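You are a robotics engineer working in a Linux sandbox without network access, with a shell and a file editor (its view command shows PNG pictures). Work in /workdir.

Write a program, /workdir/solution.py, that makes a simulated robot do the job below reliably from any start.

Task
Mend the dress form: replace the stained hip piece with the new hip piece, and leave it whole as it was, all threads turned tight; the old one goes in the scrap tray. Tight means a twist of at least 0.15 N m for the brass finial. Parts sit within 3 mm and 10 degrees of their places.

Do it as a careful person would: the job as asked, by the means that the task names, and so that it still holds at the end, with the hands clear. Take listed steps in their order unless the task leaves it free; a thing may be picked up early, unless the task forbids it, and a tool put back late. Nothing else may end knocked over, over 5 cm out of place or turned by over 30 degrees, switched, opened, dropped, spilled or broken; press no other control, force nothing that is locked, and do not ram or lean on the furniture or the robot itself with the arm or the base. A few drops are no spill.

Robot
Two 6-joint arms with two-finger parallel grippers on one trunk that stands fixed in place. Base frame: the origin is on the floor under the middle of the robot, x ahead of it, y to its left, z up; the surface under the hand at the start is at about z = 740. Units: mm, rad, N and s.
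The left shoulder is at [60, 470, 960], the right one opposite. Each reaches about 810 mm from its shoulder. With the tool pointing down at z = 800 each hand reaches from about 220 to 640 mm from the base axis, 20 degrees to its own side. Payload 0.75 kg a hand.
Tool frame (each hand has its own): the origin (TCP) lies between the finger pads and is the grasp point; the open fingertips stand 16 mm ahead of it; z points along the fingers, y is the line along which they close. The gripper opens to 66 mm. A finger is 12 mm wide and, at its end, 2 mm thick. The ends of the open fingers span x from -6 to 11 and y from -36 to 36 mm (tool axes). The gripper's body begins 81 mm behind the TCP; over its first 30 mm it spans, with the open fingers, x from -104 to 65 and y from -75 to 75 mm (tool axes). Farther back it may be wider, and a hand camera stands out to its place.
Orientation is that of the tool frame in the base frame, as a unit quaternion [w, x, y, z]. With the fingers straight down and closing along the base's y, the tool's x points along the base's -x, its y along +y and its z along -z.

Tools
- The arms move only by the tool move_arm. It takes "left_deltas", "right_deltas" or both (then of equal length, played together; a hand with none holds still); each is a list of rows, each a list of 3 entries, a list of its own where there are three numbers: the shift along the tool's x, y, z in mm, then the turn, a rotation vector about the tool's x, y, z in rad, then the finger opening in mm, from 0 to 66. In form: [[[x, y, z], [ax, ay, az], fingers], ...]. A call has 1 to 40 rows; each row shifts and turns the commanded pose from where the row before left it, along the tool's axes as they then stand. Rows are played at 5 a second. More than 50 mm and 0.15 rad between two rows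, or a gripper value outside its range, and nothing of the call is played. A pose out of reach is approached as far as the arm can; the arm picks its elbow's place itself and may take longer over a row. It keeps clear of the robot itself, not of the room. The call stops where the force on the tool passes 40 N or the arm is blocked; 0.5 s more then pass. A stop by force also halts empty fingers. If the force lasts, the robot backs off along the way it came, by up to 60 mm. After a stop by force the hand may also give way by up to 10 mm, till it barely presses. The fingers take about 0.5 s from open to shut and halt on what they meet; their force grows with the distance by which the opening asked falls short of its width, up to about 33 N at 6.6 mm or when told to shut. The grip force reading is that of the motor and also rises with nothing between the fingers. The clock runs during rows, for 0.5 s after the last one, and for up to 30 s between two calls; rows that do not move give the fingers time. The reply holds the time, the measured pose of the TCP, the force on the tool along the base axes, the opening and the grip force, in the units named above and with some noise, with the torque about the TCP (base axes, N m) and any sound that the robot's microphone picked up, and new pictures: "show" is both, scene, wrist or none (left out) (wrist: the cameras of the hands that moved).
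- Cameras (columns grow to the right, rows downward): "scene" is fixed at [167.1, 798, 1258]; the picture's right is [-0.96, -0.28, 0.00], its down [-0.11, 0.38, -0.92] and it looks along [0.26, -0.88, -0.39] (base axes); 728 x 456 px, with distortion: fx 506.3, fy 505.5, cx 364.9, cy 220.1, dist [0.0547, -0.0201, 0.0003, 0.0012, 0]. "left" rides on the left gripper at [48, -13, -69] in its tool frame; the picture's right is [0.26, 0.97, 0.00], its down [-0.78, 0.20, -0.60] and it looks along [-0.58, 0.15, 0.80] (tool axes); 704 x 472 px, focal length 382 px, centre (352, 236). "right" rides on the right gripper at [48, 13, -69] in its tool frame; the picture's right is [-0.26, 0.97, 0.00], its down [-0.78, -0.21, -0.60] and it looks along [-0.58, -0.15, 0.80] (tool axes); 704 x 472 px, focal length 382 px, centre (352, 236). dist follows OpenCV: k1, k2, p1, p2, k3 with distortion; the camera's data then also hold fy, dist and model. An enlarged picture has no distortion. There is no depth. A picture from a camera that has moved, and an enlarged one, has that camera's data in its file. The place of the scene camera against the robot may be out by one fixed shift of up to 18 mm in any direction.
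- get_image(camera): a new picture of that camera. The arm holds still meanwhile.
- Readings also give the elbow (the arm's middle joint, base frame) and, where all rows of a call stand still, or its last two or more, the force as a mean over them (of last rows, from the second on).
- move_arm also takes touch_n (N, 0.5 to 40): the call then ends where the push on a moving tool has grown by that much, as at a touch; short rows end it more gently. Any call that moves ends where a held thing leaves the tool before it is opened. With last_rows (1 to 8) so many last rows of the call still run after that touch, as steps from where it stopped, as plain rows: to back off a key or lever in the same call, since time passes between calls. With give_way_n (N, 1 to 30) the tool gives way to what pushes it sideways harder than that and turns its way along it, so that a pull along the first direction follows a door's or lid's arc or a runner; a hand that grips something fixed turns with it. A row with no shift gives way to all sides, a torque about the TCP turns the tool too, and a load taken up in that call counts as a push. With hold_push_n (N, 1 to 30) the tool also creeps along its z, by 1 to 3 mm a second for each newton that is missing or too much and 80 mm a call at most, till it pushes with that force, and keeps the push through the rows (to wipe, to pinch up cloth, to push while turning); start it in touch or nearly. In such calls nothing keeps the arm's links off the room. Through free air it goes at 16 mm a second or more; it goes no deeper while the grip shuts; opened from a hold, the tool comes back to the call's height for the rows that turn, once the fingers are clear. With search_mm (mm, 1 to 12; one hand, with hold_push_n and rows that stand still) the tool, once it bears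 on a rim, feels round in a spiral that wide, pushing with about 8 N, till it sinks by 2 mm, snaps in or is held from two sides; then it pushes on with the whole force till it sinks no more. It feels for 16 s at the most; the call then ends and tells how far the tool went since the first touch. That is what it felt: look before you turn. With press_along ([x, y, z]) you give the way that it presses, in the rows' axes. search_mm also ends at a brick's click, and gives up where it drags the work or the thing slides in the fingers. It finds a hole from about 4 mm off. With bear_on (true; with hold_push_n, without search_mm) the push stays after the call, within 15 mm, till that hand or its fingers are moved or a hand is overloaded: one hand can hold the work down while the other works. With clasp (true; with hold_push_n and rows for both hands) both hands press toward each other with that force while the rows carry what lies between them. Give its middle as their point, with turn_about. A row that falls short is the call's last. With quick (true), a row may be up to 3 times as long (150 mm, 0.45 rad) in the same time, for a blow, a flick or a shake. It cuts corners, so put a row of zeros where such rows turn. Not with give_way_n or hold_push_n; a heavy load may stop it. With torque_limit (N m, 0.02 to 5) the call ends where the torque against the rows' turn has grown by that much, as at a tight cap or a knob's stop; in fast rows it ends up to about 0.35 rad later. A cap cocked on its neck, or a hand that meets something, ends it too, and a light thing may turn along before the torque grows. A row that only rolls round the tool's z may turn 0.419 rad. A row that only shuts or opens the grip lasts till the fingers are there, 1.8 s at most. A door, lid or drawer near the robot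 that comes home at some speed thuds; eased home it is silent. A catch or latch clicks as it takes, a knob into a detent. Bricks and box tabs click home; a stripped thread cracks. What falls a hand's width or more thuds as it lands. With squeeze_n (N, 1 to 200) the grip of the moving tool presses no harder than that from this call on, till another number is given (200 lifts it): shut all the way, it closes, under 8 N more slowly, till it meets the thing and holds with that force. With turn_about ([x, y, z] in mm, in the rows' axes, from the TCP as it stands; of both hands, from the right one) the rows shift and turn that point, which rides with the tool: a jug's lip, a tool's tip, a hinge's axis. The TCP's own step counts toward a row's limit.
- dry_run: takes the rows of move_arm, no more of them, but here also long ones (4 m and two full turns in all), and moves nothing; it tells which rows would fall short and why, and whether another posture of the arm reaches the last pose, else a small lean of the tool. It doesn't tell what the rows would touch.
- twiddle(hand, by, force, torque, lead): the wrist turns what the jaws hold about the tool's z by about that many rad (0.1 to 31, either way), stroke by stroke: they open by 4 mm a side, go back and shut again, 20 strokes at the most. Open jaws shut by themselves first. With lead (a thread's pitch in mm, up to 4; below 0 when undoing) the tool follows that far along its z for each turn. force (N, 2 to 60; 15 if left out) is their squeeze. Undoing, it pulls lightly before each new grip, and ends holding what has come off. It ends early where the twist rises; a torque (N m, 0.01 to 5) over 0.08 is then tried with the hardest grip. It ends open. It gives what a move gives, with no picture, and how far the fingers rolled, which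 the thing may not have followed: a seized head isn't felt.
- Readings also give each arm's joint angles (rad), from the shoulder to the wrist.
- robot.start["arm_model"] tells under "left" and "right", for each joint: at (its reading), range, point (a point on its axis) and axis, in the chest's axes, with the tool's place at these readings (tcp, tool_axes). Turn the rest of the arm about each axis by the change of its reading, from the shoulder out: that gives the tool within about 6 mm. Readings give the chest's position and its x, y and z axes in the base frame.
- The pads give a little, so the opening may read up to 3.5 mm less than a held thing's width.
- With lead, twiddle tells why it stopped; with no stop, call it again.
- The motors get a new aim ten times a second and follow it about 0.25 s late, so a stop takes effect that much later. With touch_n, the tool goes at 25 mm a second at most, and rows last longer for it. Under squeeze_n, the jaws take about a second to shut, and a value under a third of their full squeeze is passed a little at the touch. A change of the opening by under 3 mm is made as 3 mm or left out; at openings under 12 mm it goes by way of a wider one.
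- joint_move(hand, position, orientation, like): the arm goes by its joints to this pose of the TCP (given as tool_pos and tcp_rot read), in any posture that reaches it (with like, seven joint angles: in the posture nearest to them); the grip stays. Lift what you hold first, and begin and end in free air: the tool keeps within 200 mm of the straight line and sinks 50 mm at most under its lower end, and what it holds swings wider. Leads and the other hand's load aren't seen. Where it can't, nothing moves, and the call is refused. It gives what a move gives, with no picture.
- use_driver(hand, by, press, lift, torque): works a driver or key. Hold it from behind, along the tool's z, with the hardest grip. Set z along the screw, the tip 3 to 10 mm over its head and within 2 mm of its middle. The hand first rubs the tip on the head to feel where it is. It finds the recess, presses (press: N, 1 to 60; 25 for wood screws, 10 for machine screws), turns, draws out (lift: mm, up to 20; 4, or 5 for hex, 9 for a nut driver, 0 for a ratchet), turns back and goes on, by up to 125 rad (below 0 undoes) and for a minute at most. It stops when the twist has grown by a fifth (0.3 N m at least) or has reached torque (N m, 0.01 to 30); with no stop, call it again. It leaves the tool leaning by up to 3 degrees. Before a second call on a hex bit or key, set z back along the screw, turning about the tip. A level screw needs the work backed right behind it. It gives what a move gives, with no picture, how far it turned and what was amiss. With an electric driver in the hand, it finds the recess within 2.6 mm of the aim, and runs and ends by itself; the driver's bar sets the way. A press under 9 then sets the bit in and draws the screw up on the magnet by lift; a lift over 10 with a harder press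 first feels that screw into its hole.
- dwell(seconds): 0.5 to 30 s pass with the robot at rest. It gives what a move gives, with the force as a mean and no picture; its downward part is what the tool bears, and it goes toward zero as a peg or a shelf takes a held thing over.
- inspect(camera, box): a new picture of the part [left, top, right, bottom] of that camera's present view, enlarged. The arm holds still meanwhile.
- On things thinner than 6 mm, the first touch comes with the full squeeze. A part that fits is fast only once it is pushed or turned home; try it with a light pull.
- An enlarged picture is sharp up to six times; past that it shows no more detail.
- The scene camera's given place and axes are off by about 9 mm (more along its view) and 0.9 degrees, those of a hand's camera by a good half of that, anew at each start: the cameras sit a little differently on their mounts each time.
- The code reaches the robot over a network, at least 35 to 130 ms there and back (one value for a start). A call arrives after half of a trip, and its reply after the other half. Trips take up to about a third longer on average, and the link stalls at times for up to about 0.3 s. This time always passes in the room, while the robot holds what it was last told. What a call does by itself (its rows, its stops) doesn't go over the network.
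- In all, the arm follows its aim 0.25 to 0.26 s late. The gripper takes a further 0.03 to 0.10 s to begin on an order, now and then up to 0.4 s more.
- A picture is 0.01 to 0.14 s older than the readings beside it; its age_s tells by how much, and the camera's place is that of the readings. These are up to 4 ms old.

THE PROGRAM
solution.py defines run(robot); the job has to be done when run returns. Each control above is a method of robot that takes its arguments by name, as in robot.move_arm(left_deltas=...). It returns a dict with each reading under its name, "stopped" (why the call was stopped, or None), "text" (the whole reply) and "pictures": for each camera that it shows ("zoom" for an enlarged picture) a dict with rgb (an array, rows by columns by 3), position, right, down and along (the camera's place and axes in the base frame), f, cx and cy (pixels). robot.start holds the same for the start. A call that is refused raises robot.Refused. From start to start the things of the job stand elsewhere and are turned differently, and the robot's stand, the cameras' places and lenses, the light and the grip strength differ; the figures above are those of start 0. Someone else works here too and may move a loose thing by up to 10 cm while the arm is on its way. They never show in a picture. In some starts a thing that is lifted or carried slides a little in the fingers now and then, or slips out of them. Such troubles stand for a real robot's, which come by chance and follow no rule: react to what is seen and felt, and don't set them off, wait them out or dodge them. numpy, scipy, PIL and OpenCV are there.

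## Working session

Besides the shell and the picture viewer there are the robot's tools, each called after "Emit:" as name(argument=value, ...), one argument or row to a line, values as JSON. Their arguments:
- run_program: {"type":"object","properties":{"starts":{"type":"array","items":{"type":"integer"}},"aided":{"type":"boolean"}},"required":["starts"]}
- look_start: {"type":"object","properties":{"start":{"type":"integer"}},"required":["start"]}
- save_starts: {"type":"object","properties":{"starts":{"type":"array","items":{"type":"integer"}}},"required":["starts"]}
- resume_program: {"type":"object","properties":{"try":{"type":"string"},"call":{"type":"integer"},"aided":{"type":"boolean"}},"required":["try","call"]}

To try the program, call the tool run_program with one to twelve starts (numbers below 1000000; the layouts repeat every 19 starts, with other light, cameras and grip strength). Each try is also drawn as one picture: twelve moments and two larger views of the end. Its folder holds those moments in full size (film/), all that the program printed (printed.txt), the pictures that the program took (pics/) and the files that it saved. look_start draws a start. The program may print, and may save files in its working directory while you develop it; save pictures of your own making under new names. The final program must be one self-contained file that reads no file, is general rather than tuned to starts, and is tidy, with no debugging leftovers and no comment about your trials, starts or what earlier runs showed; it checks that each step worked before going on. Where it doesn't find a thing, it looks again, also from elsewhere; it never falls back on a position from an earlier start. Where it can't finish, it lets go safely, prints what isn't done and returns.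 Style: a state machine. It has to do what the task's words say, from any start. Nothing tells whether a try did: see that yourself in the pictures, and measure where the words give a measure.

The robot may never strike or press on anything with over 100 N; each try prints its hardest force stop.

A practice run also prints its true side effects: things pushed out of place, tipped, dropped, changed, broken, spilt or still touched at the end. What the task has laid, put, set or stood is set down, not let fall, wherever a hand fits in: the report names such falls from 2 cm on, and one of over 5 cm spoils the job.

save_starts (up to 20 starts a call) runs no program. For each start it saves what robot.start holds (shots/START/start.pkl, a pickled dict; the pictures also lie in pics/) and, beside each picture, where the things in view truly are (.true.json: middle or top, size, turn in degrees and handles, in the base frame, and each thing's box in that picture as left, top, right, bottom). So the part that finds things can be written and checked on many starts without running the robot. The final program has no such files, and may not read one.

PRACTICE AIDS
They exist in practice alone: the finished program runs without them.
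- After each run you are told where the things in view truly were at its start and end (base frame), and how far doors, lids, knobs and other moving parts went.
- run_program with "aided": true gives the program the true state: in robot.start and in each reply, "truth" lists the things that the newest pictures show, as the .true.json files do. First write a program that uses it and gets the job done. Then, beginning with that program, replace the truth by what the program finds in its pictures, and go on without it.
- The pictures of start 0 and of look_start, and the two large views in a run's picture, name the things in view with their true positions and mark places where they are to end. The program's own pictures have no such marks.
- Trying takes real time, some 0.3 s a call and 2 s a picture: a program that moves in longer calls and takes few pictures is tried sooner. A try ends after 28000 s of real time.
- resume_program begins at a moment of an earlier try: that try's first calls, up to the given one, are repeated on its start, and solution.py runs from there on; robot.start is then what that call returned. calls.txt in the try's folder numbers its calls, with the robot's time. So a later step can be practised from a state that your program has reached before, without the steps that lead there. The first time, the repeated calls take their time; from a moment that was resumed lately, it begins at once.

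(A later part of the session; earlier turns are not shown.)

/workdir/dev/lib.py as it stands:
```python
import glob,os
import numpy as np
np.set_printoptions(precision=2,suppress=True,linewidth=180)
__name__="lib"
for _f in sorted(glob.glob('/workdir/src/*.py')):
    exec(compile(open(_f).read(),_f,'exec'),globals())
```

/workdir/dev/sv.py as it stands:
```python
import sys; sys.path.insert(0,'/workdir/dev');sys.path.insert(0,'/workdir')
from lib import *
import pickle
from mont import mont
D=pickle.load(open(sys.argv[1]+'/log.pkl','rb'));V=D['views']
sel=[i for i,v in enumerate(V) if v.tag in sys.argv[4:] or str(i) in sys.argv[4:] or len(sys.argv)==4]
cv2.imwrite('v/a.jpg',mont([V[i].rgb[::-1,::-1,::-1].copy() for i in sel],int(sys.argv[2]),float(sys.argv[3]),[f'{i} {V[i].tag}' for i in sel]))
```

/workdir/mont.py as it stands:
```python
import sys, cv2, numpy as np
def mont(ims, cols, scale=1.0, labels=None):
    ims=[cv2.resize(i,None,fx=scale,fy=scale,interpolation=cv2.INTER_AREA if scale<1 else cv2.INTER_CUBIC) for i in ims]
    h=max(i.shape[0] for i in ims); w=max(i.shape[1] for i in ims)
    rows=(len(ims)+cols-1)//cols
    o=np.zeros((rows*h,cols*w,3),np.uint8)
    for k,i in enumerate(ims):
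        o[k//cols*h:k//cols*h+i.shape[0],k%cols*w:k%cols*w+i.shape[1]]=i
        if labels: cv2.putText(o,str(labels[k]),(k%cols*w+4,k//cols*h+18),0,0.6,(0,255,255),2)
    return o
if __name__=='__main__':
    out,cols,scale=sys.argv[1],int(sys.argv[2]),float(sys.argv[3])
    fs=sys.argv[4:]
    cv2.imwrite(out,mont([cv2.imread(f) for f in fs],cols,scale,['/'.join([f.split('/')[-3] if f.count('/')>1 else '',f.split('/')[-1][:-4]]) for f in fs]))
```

Emit:
run_program(
  starts=[0],
  aided=true,
)

```text
start 0: the program ran to its end; ended at 159 s after 87 calls; force stops 0; side effects: form finial is still touched; picture: runs/008_start0/film.png
truly, at the start (base frame, mm): dress form stand middle [465.0, 86.0, 851.0], turned -110.0 degrees; new hip piece middle [253.0, 279.0, 783.0], turned -70.0 degrees; bust piece middle [463.0, 86.0, 894.0], turned -110.0 degrees; oak neck ring middle [465.0, 86.0, 943.0], turned -110.0 degrees; brass finial middle [465.0, 86.0, 964.0], turned -110.0 degrees; stained hip piece middle [465.0, 86.0, 819.0], turned -110.0 degrees; form scrap top [357.0, -320.0, 744.0], turned -91.0 degrees; spare part board middle [293.0, 277.0, 746.0], turned -68.0 degrees; scrap tray middle [357.0, -320.0, 757.0], turned -91.0 degrees
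truly, at the end (base frame, mm): dress form stand middle [466.0, 84.0, 851.0], turned -109.0 degrees; new hip piece middle [253.0, 279.0, 783.0], turned -70.0 degrees; bust piece middle [464.0, 85.0, 894.0], turned -109.0 degrees; oak neck ring middle [466.0, 84.0, 943.0], turned -102.0 degrees; brass finial middle [466.0, 84.0, 968.0], turned -175.0 degrees; stained hip piece middle [466.0, 84.0, 819.0], turned -109.0 degrees; form scrap top [357.0, -320.0, 744.0], turned -91.0 degrees; dress form leaflet middle [669.0, 122.0, 873.0], turned -92.0 degrees; spare part board middle [293.0, 277.0, 746.0], turned -68.0 degrees; scrap tray middle [357.0, -320.0, 757.0], turned -91.0 degrees
.0, 851.0] -109.0 0; oak neck  [466.0, 84.0, 943.0] -108.0 0; brass fin [466.0, 84.0, 966.0] 66.0 0;
swing [ 0.85  0.14 -0.07] [0.15 0.18 0.07] F [-4.   2.1 -1.3] T [0.03 0.   0.03] None 83.1
settle left [ 0.85  0.14 -0.07] [0.15 0.18 0.07] 0.0
swing [ 0.66  0.39 -0.01] [0.09 0.02 0.56] F [-4.9  5.8 -0.8] T [-0.12 -0.04 -0.02] None 89.0
   T dress for [466.0, 84.0, 851.0] -109.0 0; oak neck  [466.0, 84.0, 943.0] -108.0 0; brass fin [466.0, 84.0, 966.0] -153.0 0;
swing [-0.37  0.11  0.89] [-0.26  0.01  0.36] F [-4.1  2.3 -0.8] T [ 0.03 -0.02  0.04] None 94.7
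settle left [-0.37  0.11  0.89] [-0.26  0.01  0.36] 0.0
swing [0.81 0.34 0.55] [ 0.3  -0.25  0.58] F [-5.3  5.5  0.5] T [-0.12 -0.01 -0.05] None 100.6
   T dress for [466.0, 84.0, 851.0] -109.0 0; oak neck  [465.0, 84.0, 943.0] -106.0 0; brass fin [466.0, 84.0, 966.0] -14.0 0;
swing [-0.19 -0.3   0.6 ] [-0.1  -0.08 -0.02] F [-5.   3.5 -1.4] T [-0.02 -0.02  0.01] None 106.4
settle left [-0.19 -0.3   0.6 ] [-0.1  -0.08 -0.02] 0.0
swing [0.92 0.83 1.12] [ 0.24 -0.39  0.63] F [-4.4  5.   0. ] T [-0.15 -0.07 -0.1 ] None 112.5
   T dress for [466.0, 84.0, 851.0] -109.0 0; oak neck  [468.0, 84.0, 943.0] -106.0 0; brass fin [467.0, 84.0, 967.0] 128.0 1;
swing [-1.14 -0.07  1.16] [-0.02  0.15 -0.12] F [-4.3  2.7 -0.9] T [ 0.05 -0.03  0.02] None 118.1
settle left [ 0.26 -0.31  0.73] [ 0.02 -0.17  0.22] 0.9
swing [1.23 0.53 0.94] [ 0.47 -0.36  0.45] F [-5.2  5.   0.3] T [-0.17  0.   -0.01] None 124.9
   T dress for [465.0, 84.0, 851.0] -109.0 0; oak neck  [466.0, 84.0, 943.0] -104.0 0; brass fin [466.0, 84.0, 967.0] -93.0 0;
swing [-0.31 -0.25  0.92] [ 0.15 -0.07  0.17] F [-4.9  1.9 -1.6] T [ 0.02 -0.02  0.06] None 130.7
settle left [-0.72 -0.17  0.54] [-0.06  0.21 -0.03] 3.0
swing [ 2.    0.3  -0.17] [ 0.04 -0.49  0.4 ] F [-5.4  4.9 -0.5] T [-0.1   0.02 -0.08] None 139.6
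   T dress for [465.0, 85.0, 851.0] -109.0 0; oak neck  [465.0, 84.0, 943.0] -103.0 0; brass fin [465.0, 84.0, 967.0] 45.0 0;
swing [ 0.93  0.65 -1.31] [ 0.11 -0.14 -0.25] F [-4.8  2.5 -0.9] T [0.04 0.   0.03] None 145.4
settle left [ 0.51  0.14 -0.48] [-0.05 -0.03  0.06] 0.9
swing [1.5  0.76 0.26] [ 0.11 -0.13  0.66] F [-4.2  5.4 -0.5] T [-0.15 -0.06 -0.04] None 152.4
   T dress for [465.0, 84.0, 851.0] -109.0 0; oak neck  [467.0, 84.0, 943.0] -103.0 0; brass fin [466.0, 84.0, 968.0] -175.0 0;
swing [ 0.41 -0.07  0.22] [-0.17 -0.04  0.07] F [-4.3  3.6 -0.8] T [ 0.   -0.01  0.05] None 157.9
settle left [ 0.41 -0.07  0.22] [-0.17 -0.04  0.07] 0.0
```

```bash
cd /workdir; cut -c1-220 runs/008_start0/printed.txt | head -40; python3 dev/sv.py runs/008_start0 3 0.6
```

```text
790 right hand would fall short: row 21, 22, 23, 24, 25, 26, 27, 28, 29, 30, 31, 32, 33, 34, 35, 36 (row 21: the arm would meet the robot's body; short by 5.0 mm and 0.0 rad; no clear posture reaches the 
820 right hand would fall short: row 22, 23, 24, 25, 26, 27, 28, 29, 30, 31, 32, 33, 34, 35, 36 (row 22: the arm would meet the robot's body; short by 4.0 mm and 0.0 rad; no clear posture reaches the last
850 right hand would fall short: row 23, 24, 25, 26, 27, 28, 29, 30, 31, 32, 33, 34, 35, 36 (row 23: the arm would meet the robot's body; short by 9.0 mm and 0.0 rad; no clear posture reaches the last pos
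go right [ 0.8   0.32  1.79  1.51  0.3  -1.71] [-0.85  0.26  2.73] [-1.27  5.54 -1.63 -4.84 -0.19  6.28] None 6.2
go left [-0.74  0.47  1.11 -0.06  1.2  -0.01] [ 0.24 -0.5   2.36] [ 1.69  1.91  3.6  -3.98 -0.43  0.96] None 8.5
glide left [-1.53 -0.32  0.62] [-0.17  0.01  0.03] F [ 0.4 -0.4  0.9] None 11.2
settle left [-0.42  0.85 -1.71] [ 0.39  0.18 -0.05] 3.8
swing [ 2.06 -0.37  0.07] [-0.17 -0.01 -0.25] F [-4.1  3.1 -0.6] T [ 0.04 -0.01  0.02] None 17.8
settle left [ 0.17  0.51 -0.1 ] [ 0.01 -0.19 -0.06] 2.3
   T dress for [465.0, 86.0, 851.0] -110.0 0; oak neck  [465.0, 86.0, 943.0] -110.0 0; brass fin [465.0, 86.0, 964.0] -110.0 0;
23.8
swing [0.97 0.34 0.22] [-0.27 -0.08  0.48] F [ 2.9 -2.3  1.5] T [-0.01  0.03 -0.23] None 23.1
   T dress for [466.0, 85.0, 851.0] -110.0 0; brass fin [466.0, 85.0, 964.0] -110.0 0;
swing [1.52 0.2  0.26] [-0.03 -0.06  0.62] F [ 1.9 -2.3  1.6] T [ 0.05  0.11 -0.18] None 24.1
   T dress for [465.0, 85.0, 851.0] -110.0 0; brass fin [466.0, 85.0, 964.0] -110.0 0;
swing [1.31 0.29 0.45] [-0.05 -0.05  0.33] F [ 0.9 -0.9  2.2] T [-0.04  0.03 -0.09] None 25.1
   T dress for [465.0, 85.0, 851.0] -110.0 0; brass fin [466.0, 85.0, 964.0] -110.0 0;
swing [0.96 0.74 0.61] [ 0.15 -0.22  0.56] F [ 2.4 -2.7  1.8] T [ 0.    0.   -0.09] None 26.0
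   T dress for [465.0, 85.0, 851.0] -110.0 0; brass fin [466.0, 85.0, 964.0] -110.0 0;
swing [1.69 0.96 0.87] [-0.11 -0.11  0.49] F [ 2.9 -2.   0.7] T [ 0.06  0.1  -0.09] None 27.0
   T dress for [465.0, 85.0, 851.0] -110.0 0; brass fin [466.0, 85.0, 964.0] -110.0 0;
swing [2.19 0.73 0.97] [ 0.25 -0.25  0.61] F [ 2.3 -1.9  1.1] T [ 0.03  0.04 -0.19] None 27.9
   T dress for [465.0, 85.0, 851.0] -110.0 0; brass fin [465.0, 85.0, 964.0] -110.0 0;
swing [2.22 1.37 1.23] [-0.12  0.2   0.64] F [ 2.3 -0.8  1.9] T [ 0.04  0.06 -0.25] None 28.9
   T dress for [465.0, 85.0, 851.0] -110.0 0; brass fin [465.0, 85.0, 964.0] -110.0 0;
swing [2.25 1.76 1.26] [0.16 0.03 0.89] F [ 3.2 -2.6  1.2] T [ 0.01  0.06 -0.27] None 29.8
   T dress for [465.0, 85.0, 851.0] -109.0 0; brass fin [465.0, 85.0, 964.0] -108.0 0;
swing [-0.09 -1.32  1.57] [ 0.02 -0.29  0.16] F [-4.4  5.2 -0.1] T [-0.11 -0.08 -0.05] None 33.8
   T dress for [465.0, 85.0, 851.0] -109.0 0; oak neck  [465.0, 85.0, 943.0] -109.0 0; brass fin [465.0, 85.0, 964.0] 10.0 0;
swing [-0.27 -0.89  1.38] [-0.16 -0.13 -0.3 ] F [-4.5  2.4 -2. ] T [ 0.05 -0.01  0.02] None 39.5
settle left [-0.37 -0.24  2.33] [-0.02  0.01 -0.01] 3.8
swing [ 1.42 -0.14  5.24] [-0.28 -0.51  0.23] F [-5.4  5.4 -0.2] T [-0.13  0.02 -0.08] None 49.3
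   T dress for [465.0, 85.0, 851.0] -109.0 0; oak neck  [466.0, 85.0, 943.0] -108.0 0; brass fin [465.0, 85.0, 965.0] 148.0 0;
swing [0.65 0.84 0.08] [-0.11  0.25 -0.08] F [-4.2  2.2 -1.2] T [ 0.02 -0.01  0.01] None 55.0
settle left [-0.08  0.35 -0.73] [ 0.01 -0.04  0.04] 0.8
swing [ 1.09 -0.07 -0.3 ] [ 0.23 -0.16  0.7 ] F [-3.9  5.   0.1] T [-0.01  0.   -0.07] None 61.9
   T dress for [465.0, 85.0, 851.0] -109.0 0; oak neck  [465.0, 85.0, 943.0] -108.0 0; brass fin [466.0, 85.0, 965.0] -75.0 0;
swing [0.09 0.26 1.24] [ 0.14 -0.08 -0.02] F [-4.5  2.4 -1.4] T [ 0.01 -0.01  0.06] None 67.7
settle left [ 0.42 -0.85  1.64] [-0.05 -0.28  0.2 ] 3.8
swing [1.72 0.58 1.28] [-0.06 -0.25  0.81] F [-5.4  5.4  1. ] T [-0.13 -0.05 -0.05] None 77.4
```

View /workdir/v/a.jpg

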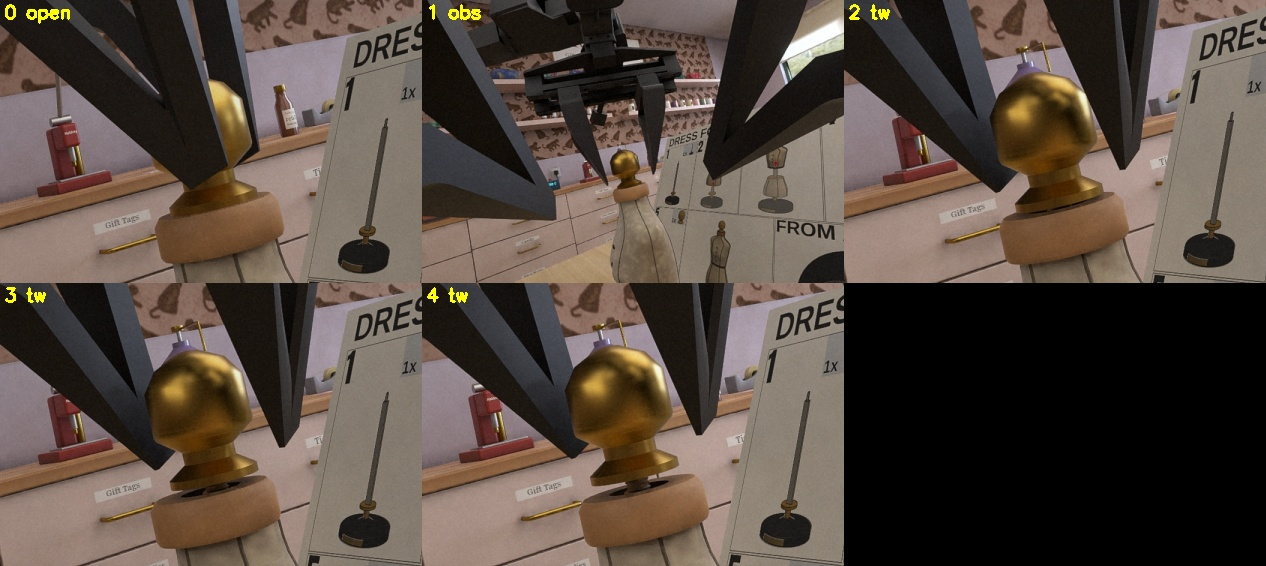

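```bash
cd /workdir; ls -la . src dev runs; cat src/a_head.py
```

```text
.:
total 48
drwxr-xr-x  9 agent agent 4096 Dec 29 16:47 .
drwxr-xr-x 22 root  root  4096 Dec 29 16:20 ..
drwxr-xr-x  3 agent agent 4096 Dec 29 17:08 dev
-rw-r--r--  1 agent agent  819 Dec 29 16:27 mont.py
drwxr-xr-x  2 agent agent 4096 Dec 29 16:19 pics
drwxr-xr-x  9 agent agent 4096 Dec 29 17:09 runs
drwxr-xr-x 21 agent agent 4096 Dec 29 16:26 shots
-rw-r--r--  1 agent agent 1664 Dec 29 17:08 solution.py
drwxr-xr-x  2 agent agent 4096 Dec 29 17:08 src
drwxr-xr-x  3 agent agent 4096 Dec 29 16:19 start0
drwxr-xr-x  2 agent agent 4096 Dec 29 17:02 v

dev:
total 68
drwxr-xr-x 3 agent agent 4096 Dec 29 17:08 .
drwxr-xr-x 9 agent agent 4096 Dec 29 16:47 ..
drwxr-xr-x 2 agent agent 4096 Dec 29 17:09 __pycache__
-rw-r--r-- 1 agent agent  501 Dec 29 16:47 faults0.pkl
-rw-r--r-- 1 agent agent 2159 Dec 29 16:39 fit1.py
-rw-r--r-- 1 agent agent 1927 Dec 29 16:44 fit2.py
-rw-r--r-- 1 agent agent 2279 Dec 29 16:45 fit3.py
-rw-r--r-- 1 agent agent 2946 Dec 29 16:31 kin.py
-rw-r--r-- 1 agent agent  215 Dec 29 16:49 lib.py
-rw-r--r-- 1 agent agent 5567 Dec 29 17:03 rig0.py
-rw-r--r-- 1 agent agent 5148 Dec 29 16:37 sfm.py
-rw-r--r-- 1 agent agent  440 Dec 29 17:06 sv.py
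-rw-r--r-- 1 agent agent 1622 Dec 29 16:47 t_cal.py
-rw-r--r-- 1 agent agent 1603 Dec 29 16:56 t_sag.py
-rw-r--r-- 1 agent agent 1716 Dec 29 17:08 x.py

runs:
total 36
drwxr-xr-x 9 agent agent 4096 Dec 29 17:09 .
drwxr-xr-x 9 agent agent 4096 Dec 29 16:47 ..
drwxr-xr-x 4 agent agent 4096 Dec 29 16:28 002_start0
drwxr-xr-x 4 agent agent 4096 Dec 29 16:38 003_start0
drwxr-xr-x 4 agent agent 4096 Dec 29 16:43 004_start0
drwxr-xr-x 4 agent agent 4096 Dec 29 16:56 005_start0
drwxr-xr-x 4 agent agent 4096 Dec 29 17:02 006_start0
drwxr-xr-x 4 agent agent 4096 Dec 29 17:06 007_start0
drwxr-xr-x 4 agent agent 4096 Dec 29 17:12 008_start0

src:
total 40
drwxr-xr-x 2 agent agent 4096 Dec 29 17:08 .
drwxr-xr-x 9 agent agent 4096 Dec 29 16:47 ..
-rw-r--r-- 1 agent agent 7878 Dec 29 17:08 a_head.py
-rw-r--r-- 1 agent agent 9288 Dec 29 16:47 b_calib.py
-rw-r--r-- 1 agent agent 1196 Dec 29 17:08 c_plan.py
-rw-r--r-- 1 agent agent 7152 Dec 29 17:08 d_arm.py
"""Mends the dress form: swaps the stained hip piece for the new one.

The arms first calibrate themselves from their own pictures. Parts are then
found by fitting their shapes to those pictures, and a state machine takes the
form apart and builds it up again, checking every step.

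Units: mm, rad, N, s; angles named azimuth, dip and roll are in degrees.
"""
import cv2
import numpy as np
from scipy import ndimage, sparse
from scipy.spatial.transform import Rotation

HANDS = ("left", "right")
UP = np.array([0.0, 0.0, 1.0])
TABLE_Z = 740.0


# ---------------------------------------------------------------- geometry

def rot_axis(a, i, j):
    R = np.zeros(np.shape(a) + (3, 3))
    R[..., i, i] = R[..., j, j] = np.cos(a)
    R[..., j, i] = np.sin(a)
    R[..., i, j] = -R[..., j, i]
    R[..., 3 - i - j, 3 - i - j] = 1.0
    return R


def rot_z(a):
    return rot_axis(a, 0, 1)


def rot_y(a):
    return rot_axis(a, 2, 0)


def rot_exp(v):
    return Rotation.from_rotvec(v).as_matrix()


def rot_log(R):
    return Rotation.from_matrix(R).as_rotvec()


def unit(v):
    return v / np.maximum(np.linalg.norm(v, axis=-1, keepdims=True), 1e-9)


def wrap(a, period=2 * np.pi):
    return (a + period / 2) % period - period / 2


def nearest_rotation(M):
    U, _, Vt = np.linalg.svd(np.asarray(M, float))
    return U @ Vt


def cross_matrices(v):
    return np.cross(np.eye(3), v[..., None, :])


def aim(azimuth, dip, roll=0.0):
    """Tool axes that point to an azimuth and dip; with no roll the camera is below."""
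    return rot_z(np.radians(azimuth)) @ rot_y(np.radians(90 + dip)) @ rot_z(np.radians(roll))


def heading(v):
    return np.degrees(np.arctan2(v[1], v[0]))


class Pose:
    """A rigid transform: place p and axes R (as columns)."""

    def __init__(self, p=(0.0, 0.0, 0.0), R=np.eye(3)):
        self.p, self.R = np.array(p, float), np.array(R, float)

    def __matmul__(self, other):
        return Pose(self.p + self.R @ other.p, self.R @ other.R)

    def __call__(self, points):
        return np.asarray(points, float) @ self.R.T + self.p

    def inv(self):
        return Pose(-self.R.T @ self.p, self.R.T)

    def shifted(self, d):
        return Pose(self.p + d, self.R)

    def raised(self, dz):
        return self.shifted(dz * UP)

    def nudged(self, d):
        """Shifted by d[:3] and turned on the spot by d[3:], both in the outer axes."""
        return Pose(self.p + d[:3], rot_exp(d[3:]) @ self.R)

    def to(self, other):
        """The nudge that leads to the other pose."""
        return np.r_[other.p - self.p, rot_log(other.R @ self.R.T)]

    def tilt(self):
        return np.degrees(np.arccos(np.clip(self.R[2, 2], -1, 1)))

    def yaw(self):
        return np.arctan2(self.R[1, 0] - self.R[0, 1], self.R[0, 0] + self.R[1, 1])


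# -------------------------------------------------------------- kinematics

UPPER_ARM, ELBOW_OFFSET, FOREARM, HAND_LENGTH = 300.0, 59.55, 300.0, 199.75
JOINT_LOW = np.array([-3.054, -1.815, 0.035, -3.054, -1.833, -3.054])
JOINT_HIGH = np.array([3.054, 1.222, 3.107, 3.054, 2.199, 3.054])

# How an arm differs from its drawing, with the spread to be expected: joint zeros,
# camera shift, camera turn, shoulder shift, shoulder lean, link lengths.
FAULT_SPREAD = np.r_[[0.035] * 6, [6.0] * 3, [0.009] * 3, [1.2] * 3, [0.002] * 2, [0.6] * 2]


class Chain:
    """One arm's kinematics, as its motors read it and as it truly is."""

    def __init__(self, hand, start):
        self.side = side = 1.0 if hand == "left" else -1.0
        self.shoulder = np.add(start["arm_model"][hand]["point"][1], np.round(start["chest position"]))
        self.signs = np.array([-side, 1, 1, -side, 1, -side])
        self.mount = Pose([47.8, -12.6 * side, -69.35], nearest_rotation(np.transpose(
            [[0.2560 * side, 0.9667, 0.0], [-0.7763, 0.2056 * side, -0.5960], [-0.5762, 0.1526 * side, 0.8030]])))
        self.faults = np.zeros(len(FAULT_SPREAD))

    def links(self, q, stretch=(0.0, 0.0)):
        """Elbow, wrist, tool point and tool axes for one or many sets of joint angles."""
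        q = np.moveaxis(q, -1, 0)
        upper = rot_z(q[0]) @ rot_y(q[1])
        fore = upper @ rot_y(q[2])
        elbow = self.shoulder + upper @ [ELBOW_OFFSET, 0, UPPER_ARM + stretch[0]]
        wrist = elbow + (FOREARM + stretch[1]) * fore[..., 2]
        R = fore @ rot_z(q[3]) @ rot_y(q[4]) @ rot_z(q[5])
        return elbow, wrist, wrist + HAND_LENGTH * R[..., 2], R

    def read_pose(self, q):
        return Pose(*self.links(q)[2:])

    def read_joints(self, pose, like):
        """Joint angles for a pose, with the wrist turned as in like; None out of reach."""
        w = pose.p - HAND_LENGTH * pose.R[:, 2] - self.shoulder
        upper, kink = np.hypot(ELBOW_OFFSET, UPPER_ARM), np.arctan2(ELBOW_OFFSET, UPPER_ARM)
        c = (w @ w - upper ** 2 - FOREARM ** 2) / (2 * upper * FOREARM)
        if abs(c) > 1:
            return None
        bend = np.arccos(c)
        q0 = np.arctan2(w[1], w[0])
        q1 = (np.arctan2(np.hypot(w[0], w[1]), w[2]) - kink
              - np.arctan2(FOREARM * np.sin(bend), upper + FOREARM * c))
        M = (rot_z(q0) @ rot_y(q1 + bend + kink)).T @ pose.R
        s = 1.0 if like[4] >= 0 else -1.0
        return np.array([q0, q1, bend + kink, np.arctan2(s * M[1, 2], s * M[0, 2]),
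                         s * np.arccos(np.clip(M[2, 2], -1, 1)), np.arctan2(s * M[2, 1], -s * M[2, 0])])

    def true_pose(self, q, faults=None):
        f = self.faults if faults is None else faults
        tool = Pose(*self.links(q + f[:6], f[17:19])[2:])
        lean = rot_exp([f[15], f[16], 0.0])
        return Pose(self.shoulder + f[12:15] + lean @ (tool.p - self.shoulder), lean @ tool.R)

    def camera_mount(self, faults=None):
        f = self.faults if faults is None else faults
        return self.mount.nudged(f[6:12])

    def camera_pose(self, q, faults=None):
        return self.true_pose(q, faults) @ self.camera_mount(faults)

    def joints_for(self, pose, like):
        """Joint readings at which the tool truly has this pose; None out of reach."""
        f = self.faults
        lean = rot_exp([f[15], f[16], 0.0]).T
        goal = Pose(self.shoulder + lean @ (pose.p - self.shoulder - f[12:15]), lean @ pose.R)
        like = like + f[:6]
        q = self.read_joints(goal, like)
        if q is not None:
            q = self.read_joints(goal.shifted(goal.p - self.links(q, f[17:19])[2]), like)
        return None if q is None else q - f[:6]

    def jacobian(self, q):
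        """Shift and turn of the tool for a turn of each joint."""
        elbow, wrist, tool, R = self.links(q)
        across = rot_z(q[0])[:, 1]
        bend = (rot_z(q[0]) @ rot_y(q[1] + q[2]) @ rot_z(q[3]))[:, 1]
        axes = np.array([UP, across, across, unit(wrist - elbow), bend, R[:, 2]])
        pivots = np.array([self.shoulder, self.shoulder, elbow, wrist, wrist, wrist])
        return np.c_[np.cross(axes, tool - pivots), axes].T

    def weight_torques(self, q):
        """Rough torque of the arm's own weight on each joint, in N m."""
        elbow, wrist, tool, _ = self.links(q)
        J = self.jacobian(q)
        masses = [(7.8, (self.shoulder + elbow) / 2, 2), (8.8, elbow + 0.57 * (wrist - elbow), 3),
                  (8.8, wrist + 0.43 * (tool - wrist), 6)]
        return sum(-1e-3 * weight * (J[2] + np.cross(J[3:].T, at - tool)[:, 2]) * (np.arange(6) < carried_by)
                   for weight, at, carried_by in masses)

    def sag(self, q):
        """How far each joint hangs beyond its command."""
        return self.weight_torques(q) * [0.0, 0.0022, 0.0028, 0.008, 0.006, 0.0]

    def stiction(self, q):
        """How far each joint trails a command that moves."""
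        return (np.array([0.0055, 0.0035, 0.007, 0.0026, 0.002, 0.004])
                + np.abs(self.weight_torques(q)) * [0.0, 0.001, 0.0, 0.0, 0.0, 0.0])
```

```bash
cd /workdir; cat src/b_calib.py src/c_plan.py
```

```text
# ------------------------------------------------- pictures and calibration

class View:
    """One picture of a hand's camera, with the joint readings that belong to it."""

    def __init__(self, chain, picture, q, opening):
        self.chain, self.q, self.opening = chain, q, opening
        self.rgb = np.ascontiguousarray(picture["rgb"], np.uint8)
        self.f = float(picture["f"])
        self.centre = np.array([picture["cx"], picture["cy"]], float) - 0.5
        self.size = np.array(self.rgb.shape[1::-1])
        self.update()

    def update(self):
        self.tool = self.chain.true_pose(self.q)
        self.camera = self.tool @ self.chain.camera_mount()

    def project(self, points):
        x = (np.asarray(points, float) - self.camera.p) @ self.camera.R
        return self.f * x[..., :2] / np.maximum(x[..., 2:], 1.0) + self.centre

    def depth(self, points):
        return (np.asarray(points, float) - self.camera.p) @ self.camera.R[:, 2]

    def rays(self, uv):
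        x = (np.asarray(uv, float) - self.centre) / self.f
        return unit(np.concatenate([x, np.ones_like(x[..., :1])], -1) @ self.camera.R.T)

    def on_level(self, uv, z):
        """Where the rays of these pixels meet the level z."""
        d = self.rays(uv)
        return self.camera.p + d * (z - self.camera.p[2]) / np.minimum(d[..., 2:], -1e-3)

    def shows(self, uv, margin=0):
        return ((uv >= margin) & (uv <= self.size - 1 - margin)).all(-1)


class Calibration:
    """Bundle adjustment that finds the faults of both arms from the still surroundings."""

    PIXEL_NOISE = 0.35
    POSE_NOISE = np.array([0.15] * 3 + [0.0003] * 3)

    def __init__(self, chains):
        self.chains, self.views, self.features = list(chains), [], []
        self.sift = cv2.SIFT_create(1800, contrastThreshold=0.015, enable_precise_upscale=True)
        self.candidates = {}
        self.points = np.zeros((0, 3))
        self.covariance = None

    def add(self, view):
        grey = cv2.cvtColor(view.rgb, cv2.COLOR_RGB2GRAY)
        keys, descriptors = self.sift.detectAndCompute(grey, (~view.finger_mask).astype(np.uint8))
        if len(keys) < 30:
            return
        descriptors = np.sqrt(descriptors / np.maximum(descriptors.sum(1, keepdims=True), 1e-6))
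        for i, (_, earlier) in enumerate(self.features):
            alike = earlier @ descriptors.T
            best = alike.argmax(1)
            gaps = np.sqrt(np.maximum(2 - 2 * np.partition(alike, -2, axis=1)[:, -2:], 1e-9))
            ratio = gaps[:, 1] / gaps[:, 0]
            own = np.flatnonzero((ratio < 0.85) & (alike.argmax(0)[best] == np.arange(len(best))))
            self.candidates[i, len(self.views)] = own, best[own], ratio[own]
        self.views.append(view)
        self.features.append((np.array([k.pt for k in keys]), descriptors))

    def solve(self):
        """Returns the number of picture points that each arm's faults rest on."""
        if self.covariance is None:
            self._adjust(*self._tracks(rough=True), widest=30.0, steps=22)
        return self._adjust(*self._tracks(rough=False), widest=2.0, steps=9)

    def doubt(self, chain, q):
        """Standard deviation of the tool's place at q, in mm."""
        n, k = len(FAULT_SPREAD), self.chains.index(chain)
        slope = self._slopes(chain.true_pose, chain, q)[:3]
        return np.sqrt(np.trace(slope @ self.covariance[k * n:k * n + n, k * n:k * n + n] @ slope.T))

    @staticmethod
    def _slopes(pose_of, chain, q):
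        here = pose_of(q)
        return np.transpose([here.to(pose_of(q, chain.faults + step)) * 1e3
                             for step in np.diag(FAULT_SPREAD) * 1e-3])

    def _pair(self, i, j, rough):
        """The matches of two views that agree with their geometry."""
        a, b, ratio = self.candidates[i, j]
        first, second = self.views[i], self.views[j]
        uv_a, uv_b = self.features[i][0][a], self.features[j][0][b]
        ray_a, ray_b = first.rays(uv_a), second.rays(uv_b)
        base = unit(second.camera.p - first.camera.p)
        miss = np.abs((unit(np.cross(base, ray_a)) * ray_b).sum(1))
        if not rough:
            keep = (miss < 2.0 / first.f) & (ray_a @ base > ray_b @ base - 0.01)
            return (a[keep], b[keep]) if keep.sum() >= 8 else ((), ())
        keep = (miss < 0.2) & (ratio < 0.75)
        if keep.sum() < 15:
            return (), ()
        lens = np.array([[first.f, 0, first.centre[0]], [0, first.f, first.centre[1]], [0, 0, 1]])
        _, fits = cv2.findEssentialMat(uv_a[keep], uv_b[keep], lens, cv2.USAC_ACCURATE, 0.999, 1.0)
        if fits is None or np.count_nonzero(fits) < 15:
            return (), ()
        return a[keep][fits.ravel() > 0], b[keep][fits.ravel() > 0]

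    def _tracks(self, rough):
        """Sightings of points seen more than once: view number, point number, pixel."""
        counts = [len(uv) for uv, _ in self.features]
        first = np.r_[0, np.cumsum(counts)]
        links = np.array([(first[i] + a, first[j] + b) for i, j in self.candidates
                          for a, b in zip(*self._pair(i, j, rough))], int).reshape(-1, 2)
        graph = sparse.coo_matrix((np.ones(len(links)), links.T), shape=(first[-1],) * 2)
        label = sparse.csgraph.connected_components(graph, directed=False)[1]
        view = np.repeat(np.arange(len(counts)), counts)
        length = np.bincount(label)
        distinct = np.bincount(np.unique(label * len(counts) + view) // len(counts))
        keep = ((length > 1) & (length == distinct))[label]
        pixels = np.concatenate([uv for uv, _ in self.features])
        return view[keep], np.unique(label[keep], return_inverse=True)[1], pixels[keep]

    def _triangulate(self, view, point, uv):
        rays = np.zeros((len(uv), 3))
        for i, v in enumerate(self.views):
            rays[view == i] = v.rays(uv[view == i])
        eyes = np.array([v.camera.p for v in self.views])[view]
        across = 1.0005 * np.eye(3) - rays[:, :, None] * rays[:, None, :]
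        A, b = np.zeros((point.max() + 1, 3, 3)), np.zeros((point.max() + 1, 3, 1))
        np.add.at(A, point, across)
        np.add.at(b, point, across @ (eyes + 600 * rays)[..., None])
        return np.linalg.solve(A, b)[..., 0]

    def _adjust(self, view, point, uv, widest, steps):
        if len(view) < 50:
            return [0] * len(self.chains)
        views, n = self.views, len(FAULT_SPREAD)
        shared = n * len(self.chains)
        X = self._triangulate(view, point, uv)
        state = np.r_[np.concatenate([c.faults / FAULT_SPREAD for c in self.chains]), np.zeros(6 * len(views))]
        f, centre = views[0].f, views[0].centre

        def spread_out(blocks, index, count):
            width = blocks.shape[2]
            return sparse.bsr_matrix((blocks, index, np.arange(len(index) + 1)),
                                     shape=(2 * len(index), width * count)).tocsr()

        for step in range(steps):
            lever = np.c_[np.zeros((6 * len(views), shared)), np.diag(np.tile(self.POSE_NOISE, len(views)))]
            for i, v in enumerate(views):
                k = n * self.chains.index(v.chain)
                lever[6 * i:6 * i + 6, k:k + n] = self._slopes(v.chain.camera_pose, v.chain, v.q)
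            cameras = [v.camera.nudged(d * self.POSE_NOISE) for v, d in zip(views, state[shared:].reshape(-1, 6))]
            R = np.array([c.R for c in cameras])[view]
            sight = X[point] - np.array([c.p for c in cameras])[view]
            x = np.einsum("nji,nj->ni", R, sight)
            z = np.maximum(x[:, 2:], 40.0)
            error = f * x[:, :2] / z + centre - uv
            miss = np.linalg.norm(error, axis=1)
            weight = (x[:, 2] > 40) / np.hypot(1, miss / max(0.6, widest * 0.75 ** step)) / self.PIXEL_NOISE
            lens = np.concatenate([np.tile(np.eye(2), (len(x), 1, 1)), -(x[:, :2] / z)[..., None]], 2)
            by_point = (f * weight[:, None] / z)[..., None] * lens @ R.transpose(0, 2, 1)
            by_camera = np.concatenate([-by_point, by_point @ cross_matrices(sight)], 2)
            Jc, Jx = spread_out(by_camera, view, len(views)), spread_out(by_point, point, len(X))
            Hx = np.tile(1e-5 * np.eye(3), (len(X), 1, 1))
            np.add.at(Hx, point, by_point.transpose(0, 2, 1) @ by_point)
            Hx_inv = sparse.bsr_matrix((np.linalg.inv(Hx), np.arange(len(X)), np.arange(len(X) + 1))).tocsr()
            e, W = (error * weight[:, None]).ravel(), Jc.T @ Jx
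            H = lever.T @ (Jc.T @ Jc - W @ Hx_inv @ W.T).toarray() @ lever + np.eye(len(state))
            change = -np.linalg.solve(H, lever.T @ (Jc.T @ e - W @ (Hx_inv @ (Jx.T @ e))) + state)
            X -= (Hx_inv @ (Jx.T @ e + W.T @ (lever @ change))).reshape(-1, 3)
            state += change
            for k, chain in enumerate(self.chains):
                chain.faults = state[k * n:k * n + n] * FAULT_SPREAD
            for v in views:
                v.update()
        good = miss < 1.0
        self.covariance = np.linalg.inv(H)[:shared, :shared]
        self.points = X[np.bincount(point[good], minlength=len(X)) >= 3]
        owner = np.array([self.chains.index(v.chain) for v in views])[view]
        return [int(np.count_nonzero(good & (owner == k))) for k in range(len(self.chains))]


# ------------------------------------------------------- clearance and paths

def within_limits(q, margin=0.06):
    return bool((q > JOINT_LOW + margin).all() and (q < JOINT_HIGH - margin).all() and q[2] > 0.36)


def trace(chain, poses, like, margin=0.02):
    """Joint path through poses that lie close together; None where there is none."""
    path, first = [], True
    for pose in poses:
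        q = chain.joints_for(pose, like)
        if q is None or not within_limits(q, margin) or not first and np.abs(q - like).max() > 1.0:
            return None
        path.append(q)
        like, first = q, False
    return path


def eased(a, b, chain, pace=1.0):
    """Steps from a to b in joint space that start and end gently."""
    _, _, p, R = chain.links(np.linspace(a, b, 9))
    shift = np.linalg.norm(np.diff(p, axis=0), axis=1).max() / 40
    turn = np.linalg.norm(rot_log(R[1:] @ R[:-1].transpose(0, 2, 1)), axis=1).max() / 0.13
    count = int(max(8 * shift, 8 * turn, np.abs(b - a).max() / 0.25) / pace) + 1
    speeds = np.r_[0.5, np.ones(count - 1), 0.45, 0.15] if count > 1 else np.array([0.75, 0.25])
    return list(a + np.outer(np.cumsum(speeds) / speeds.sum(), b - a))
```

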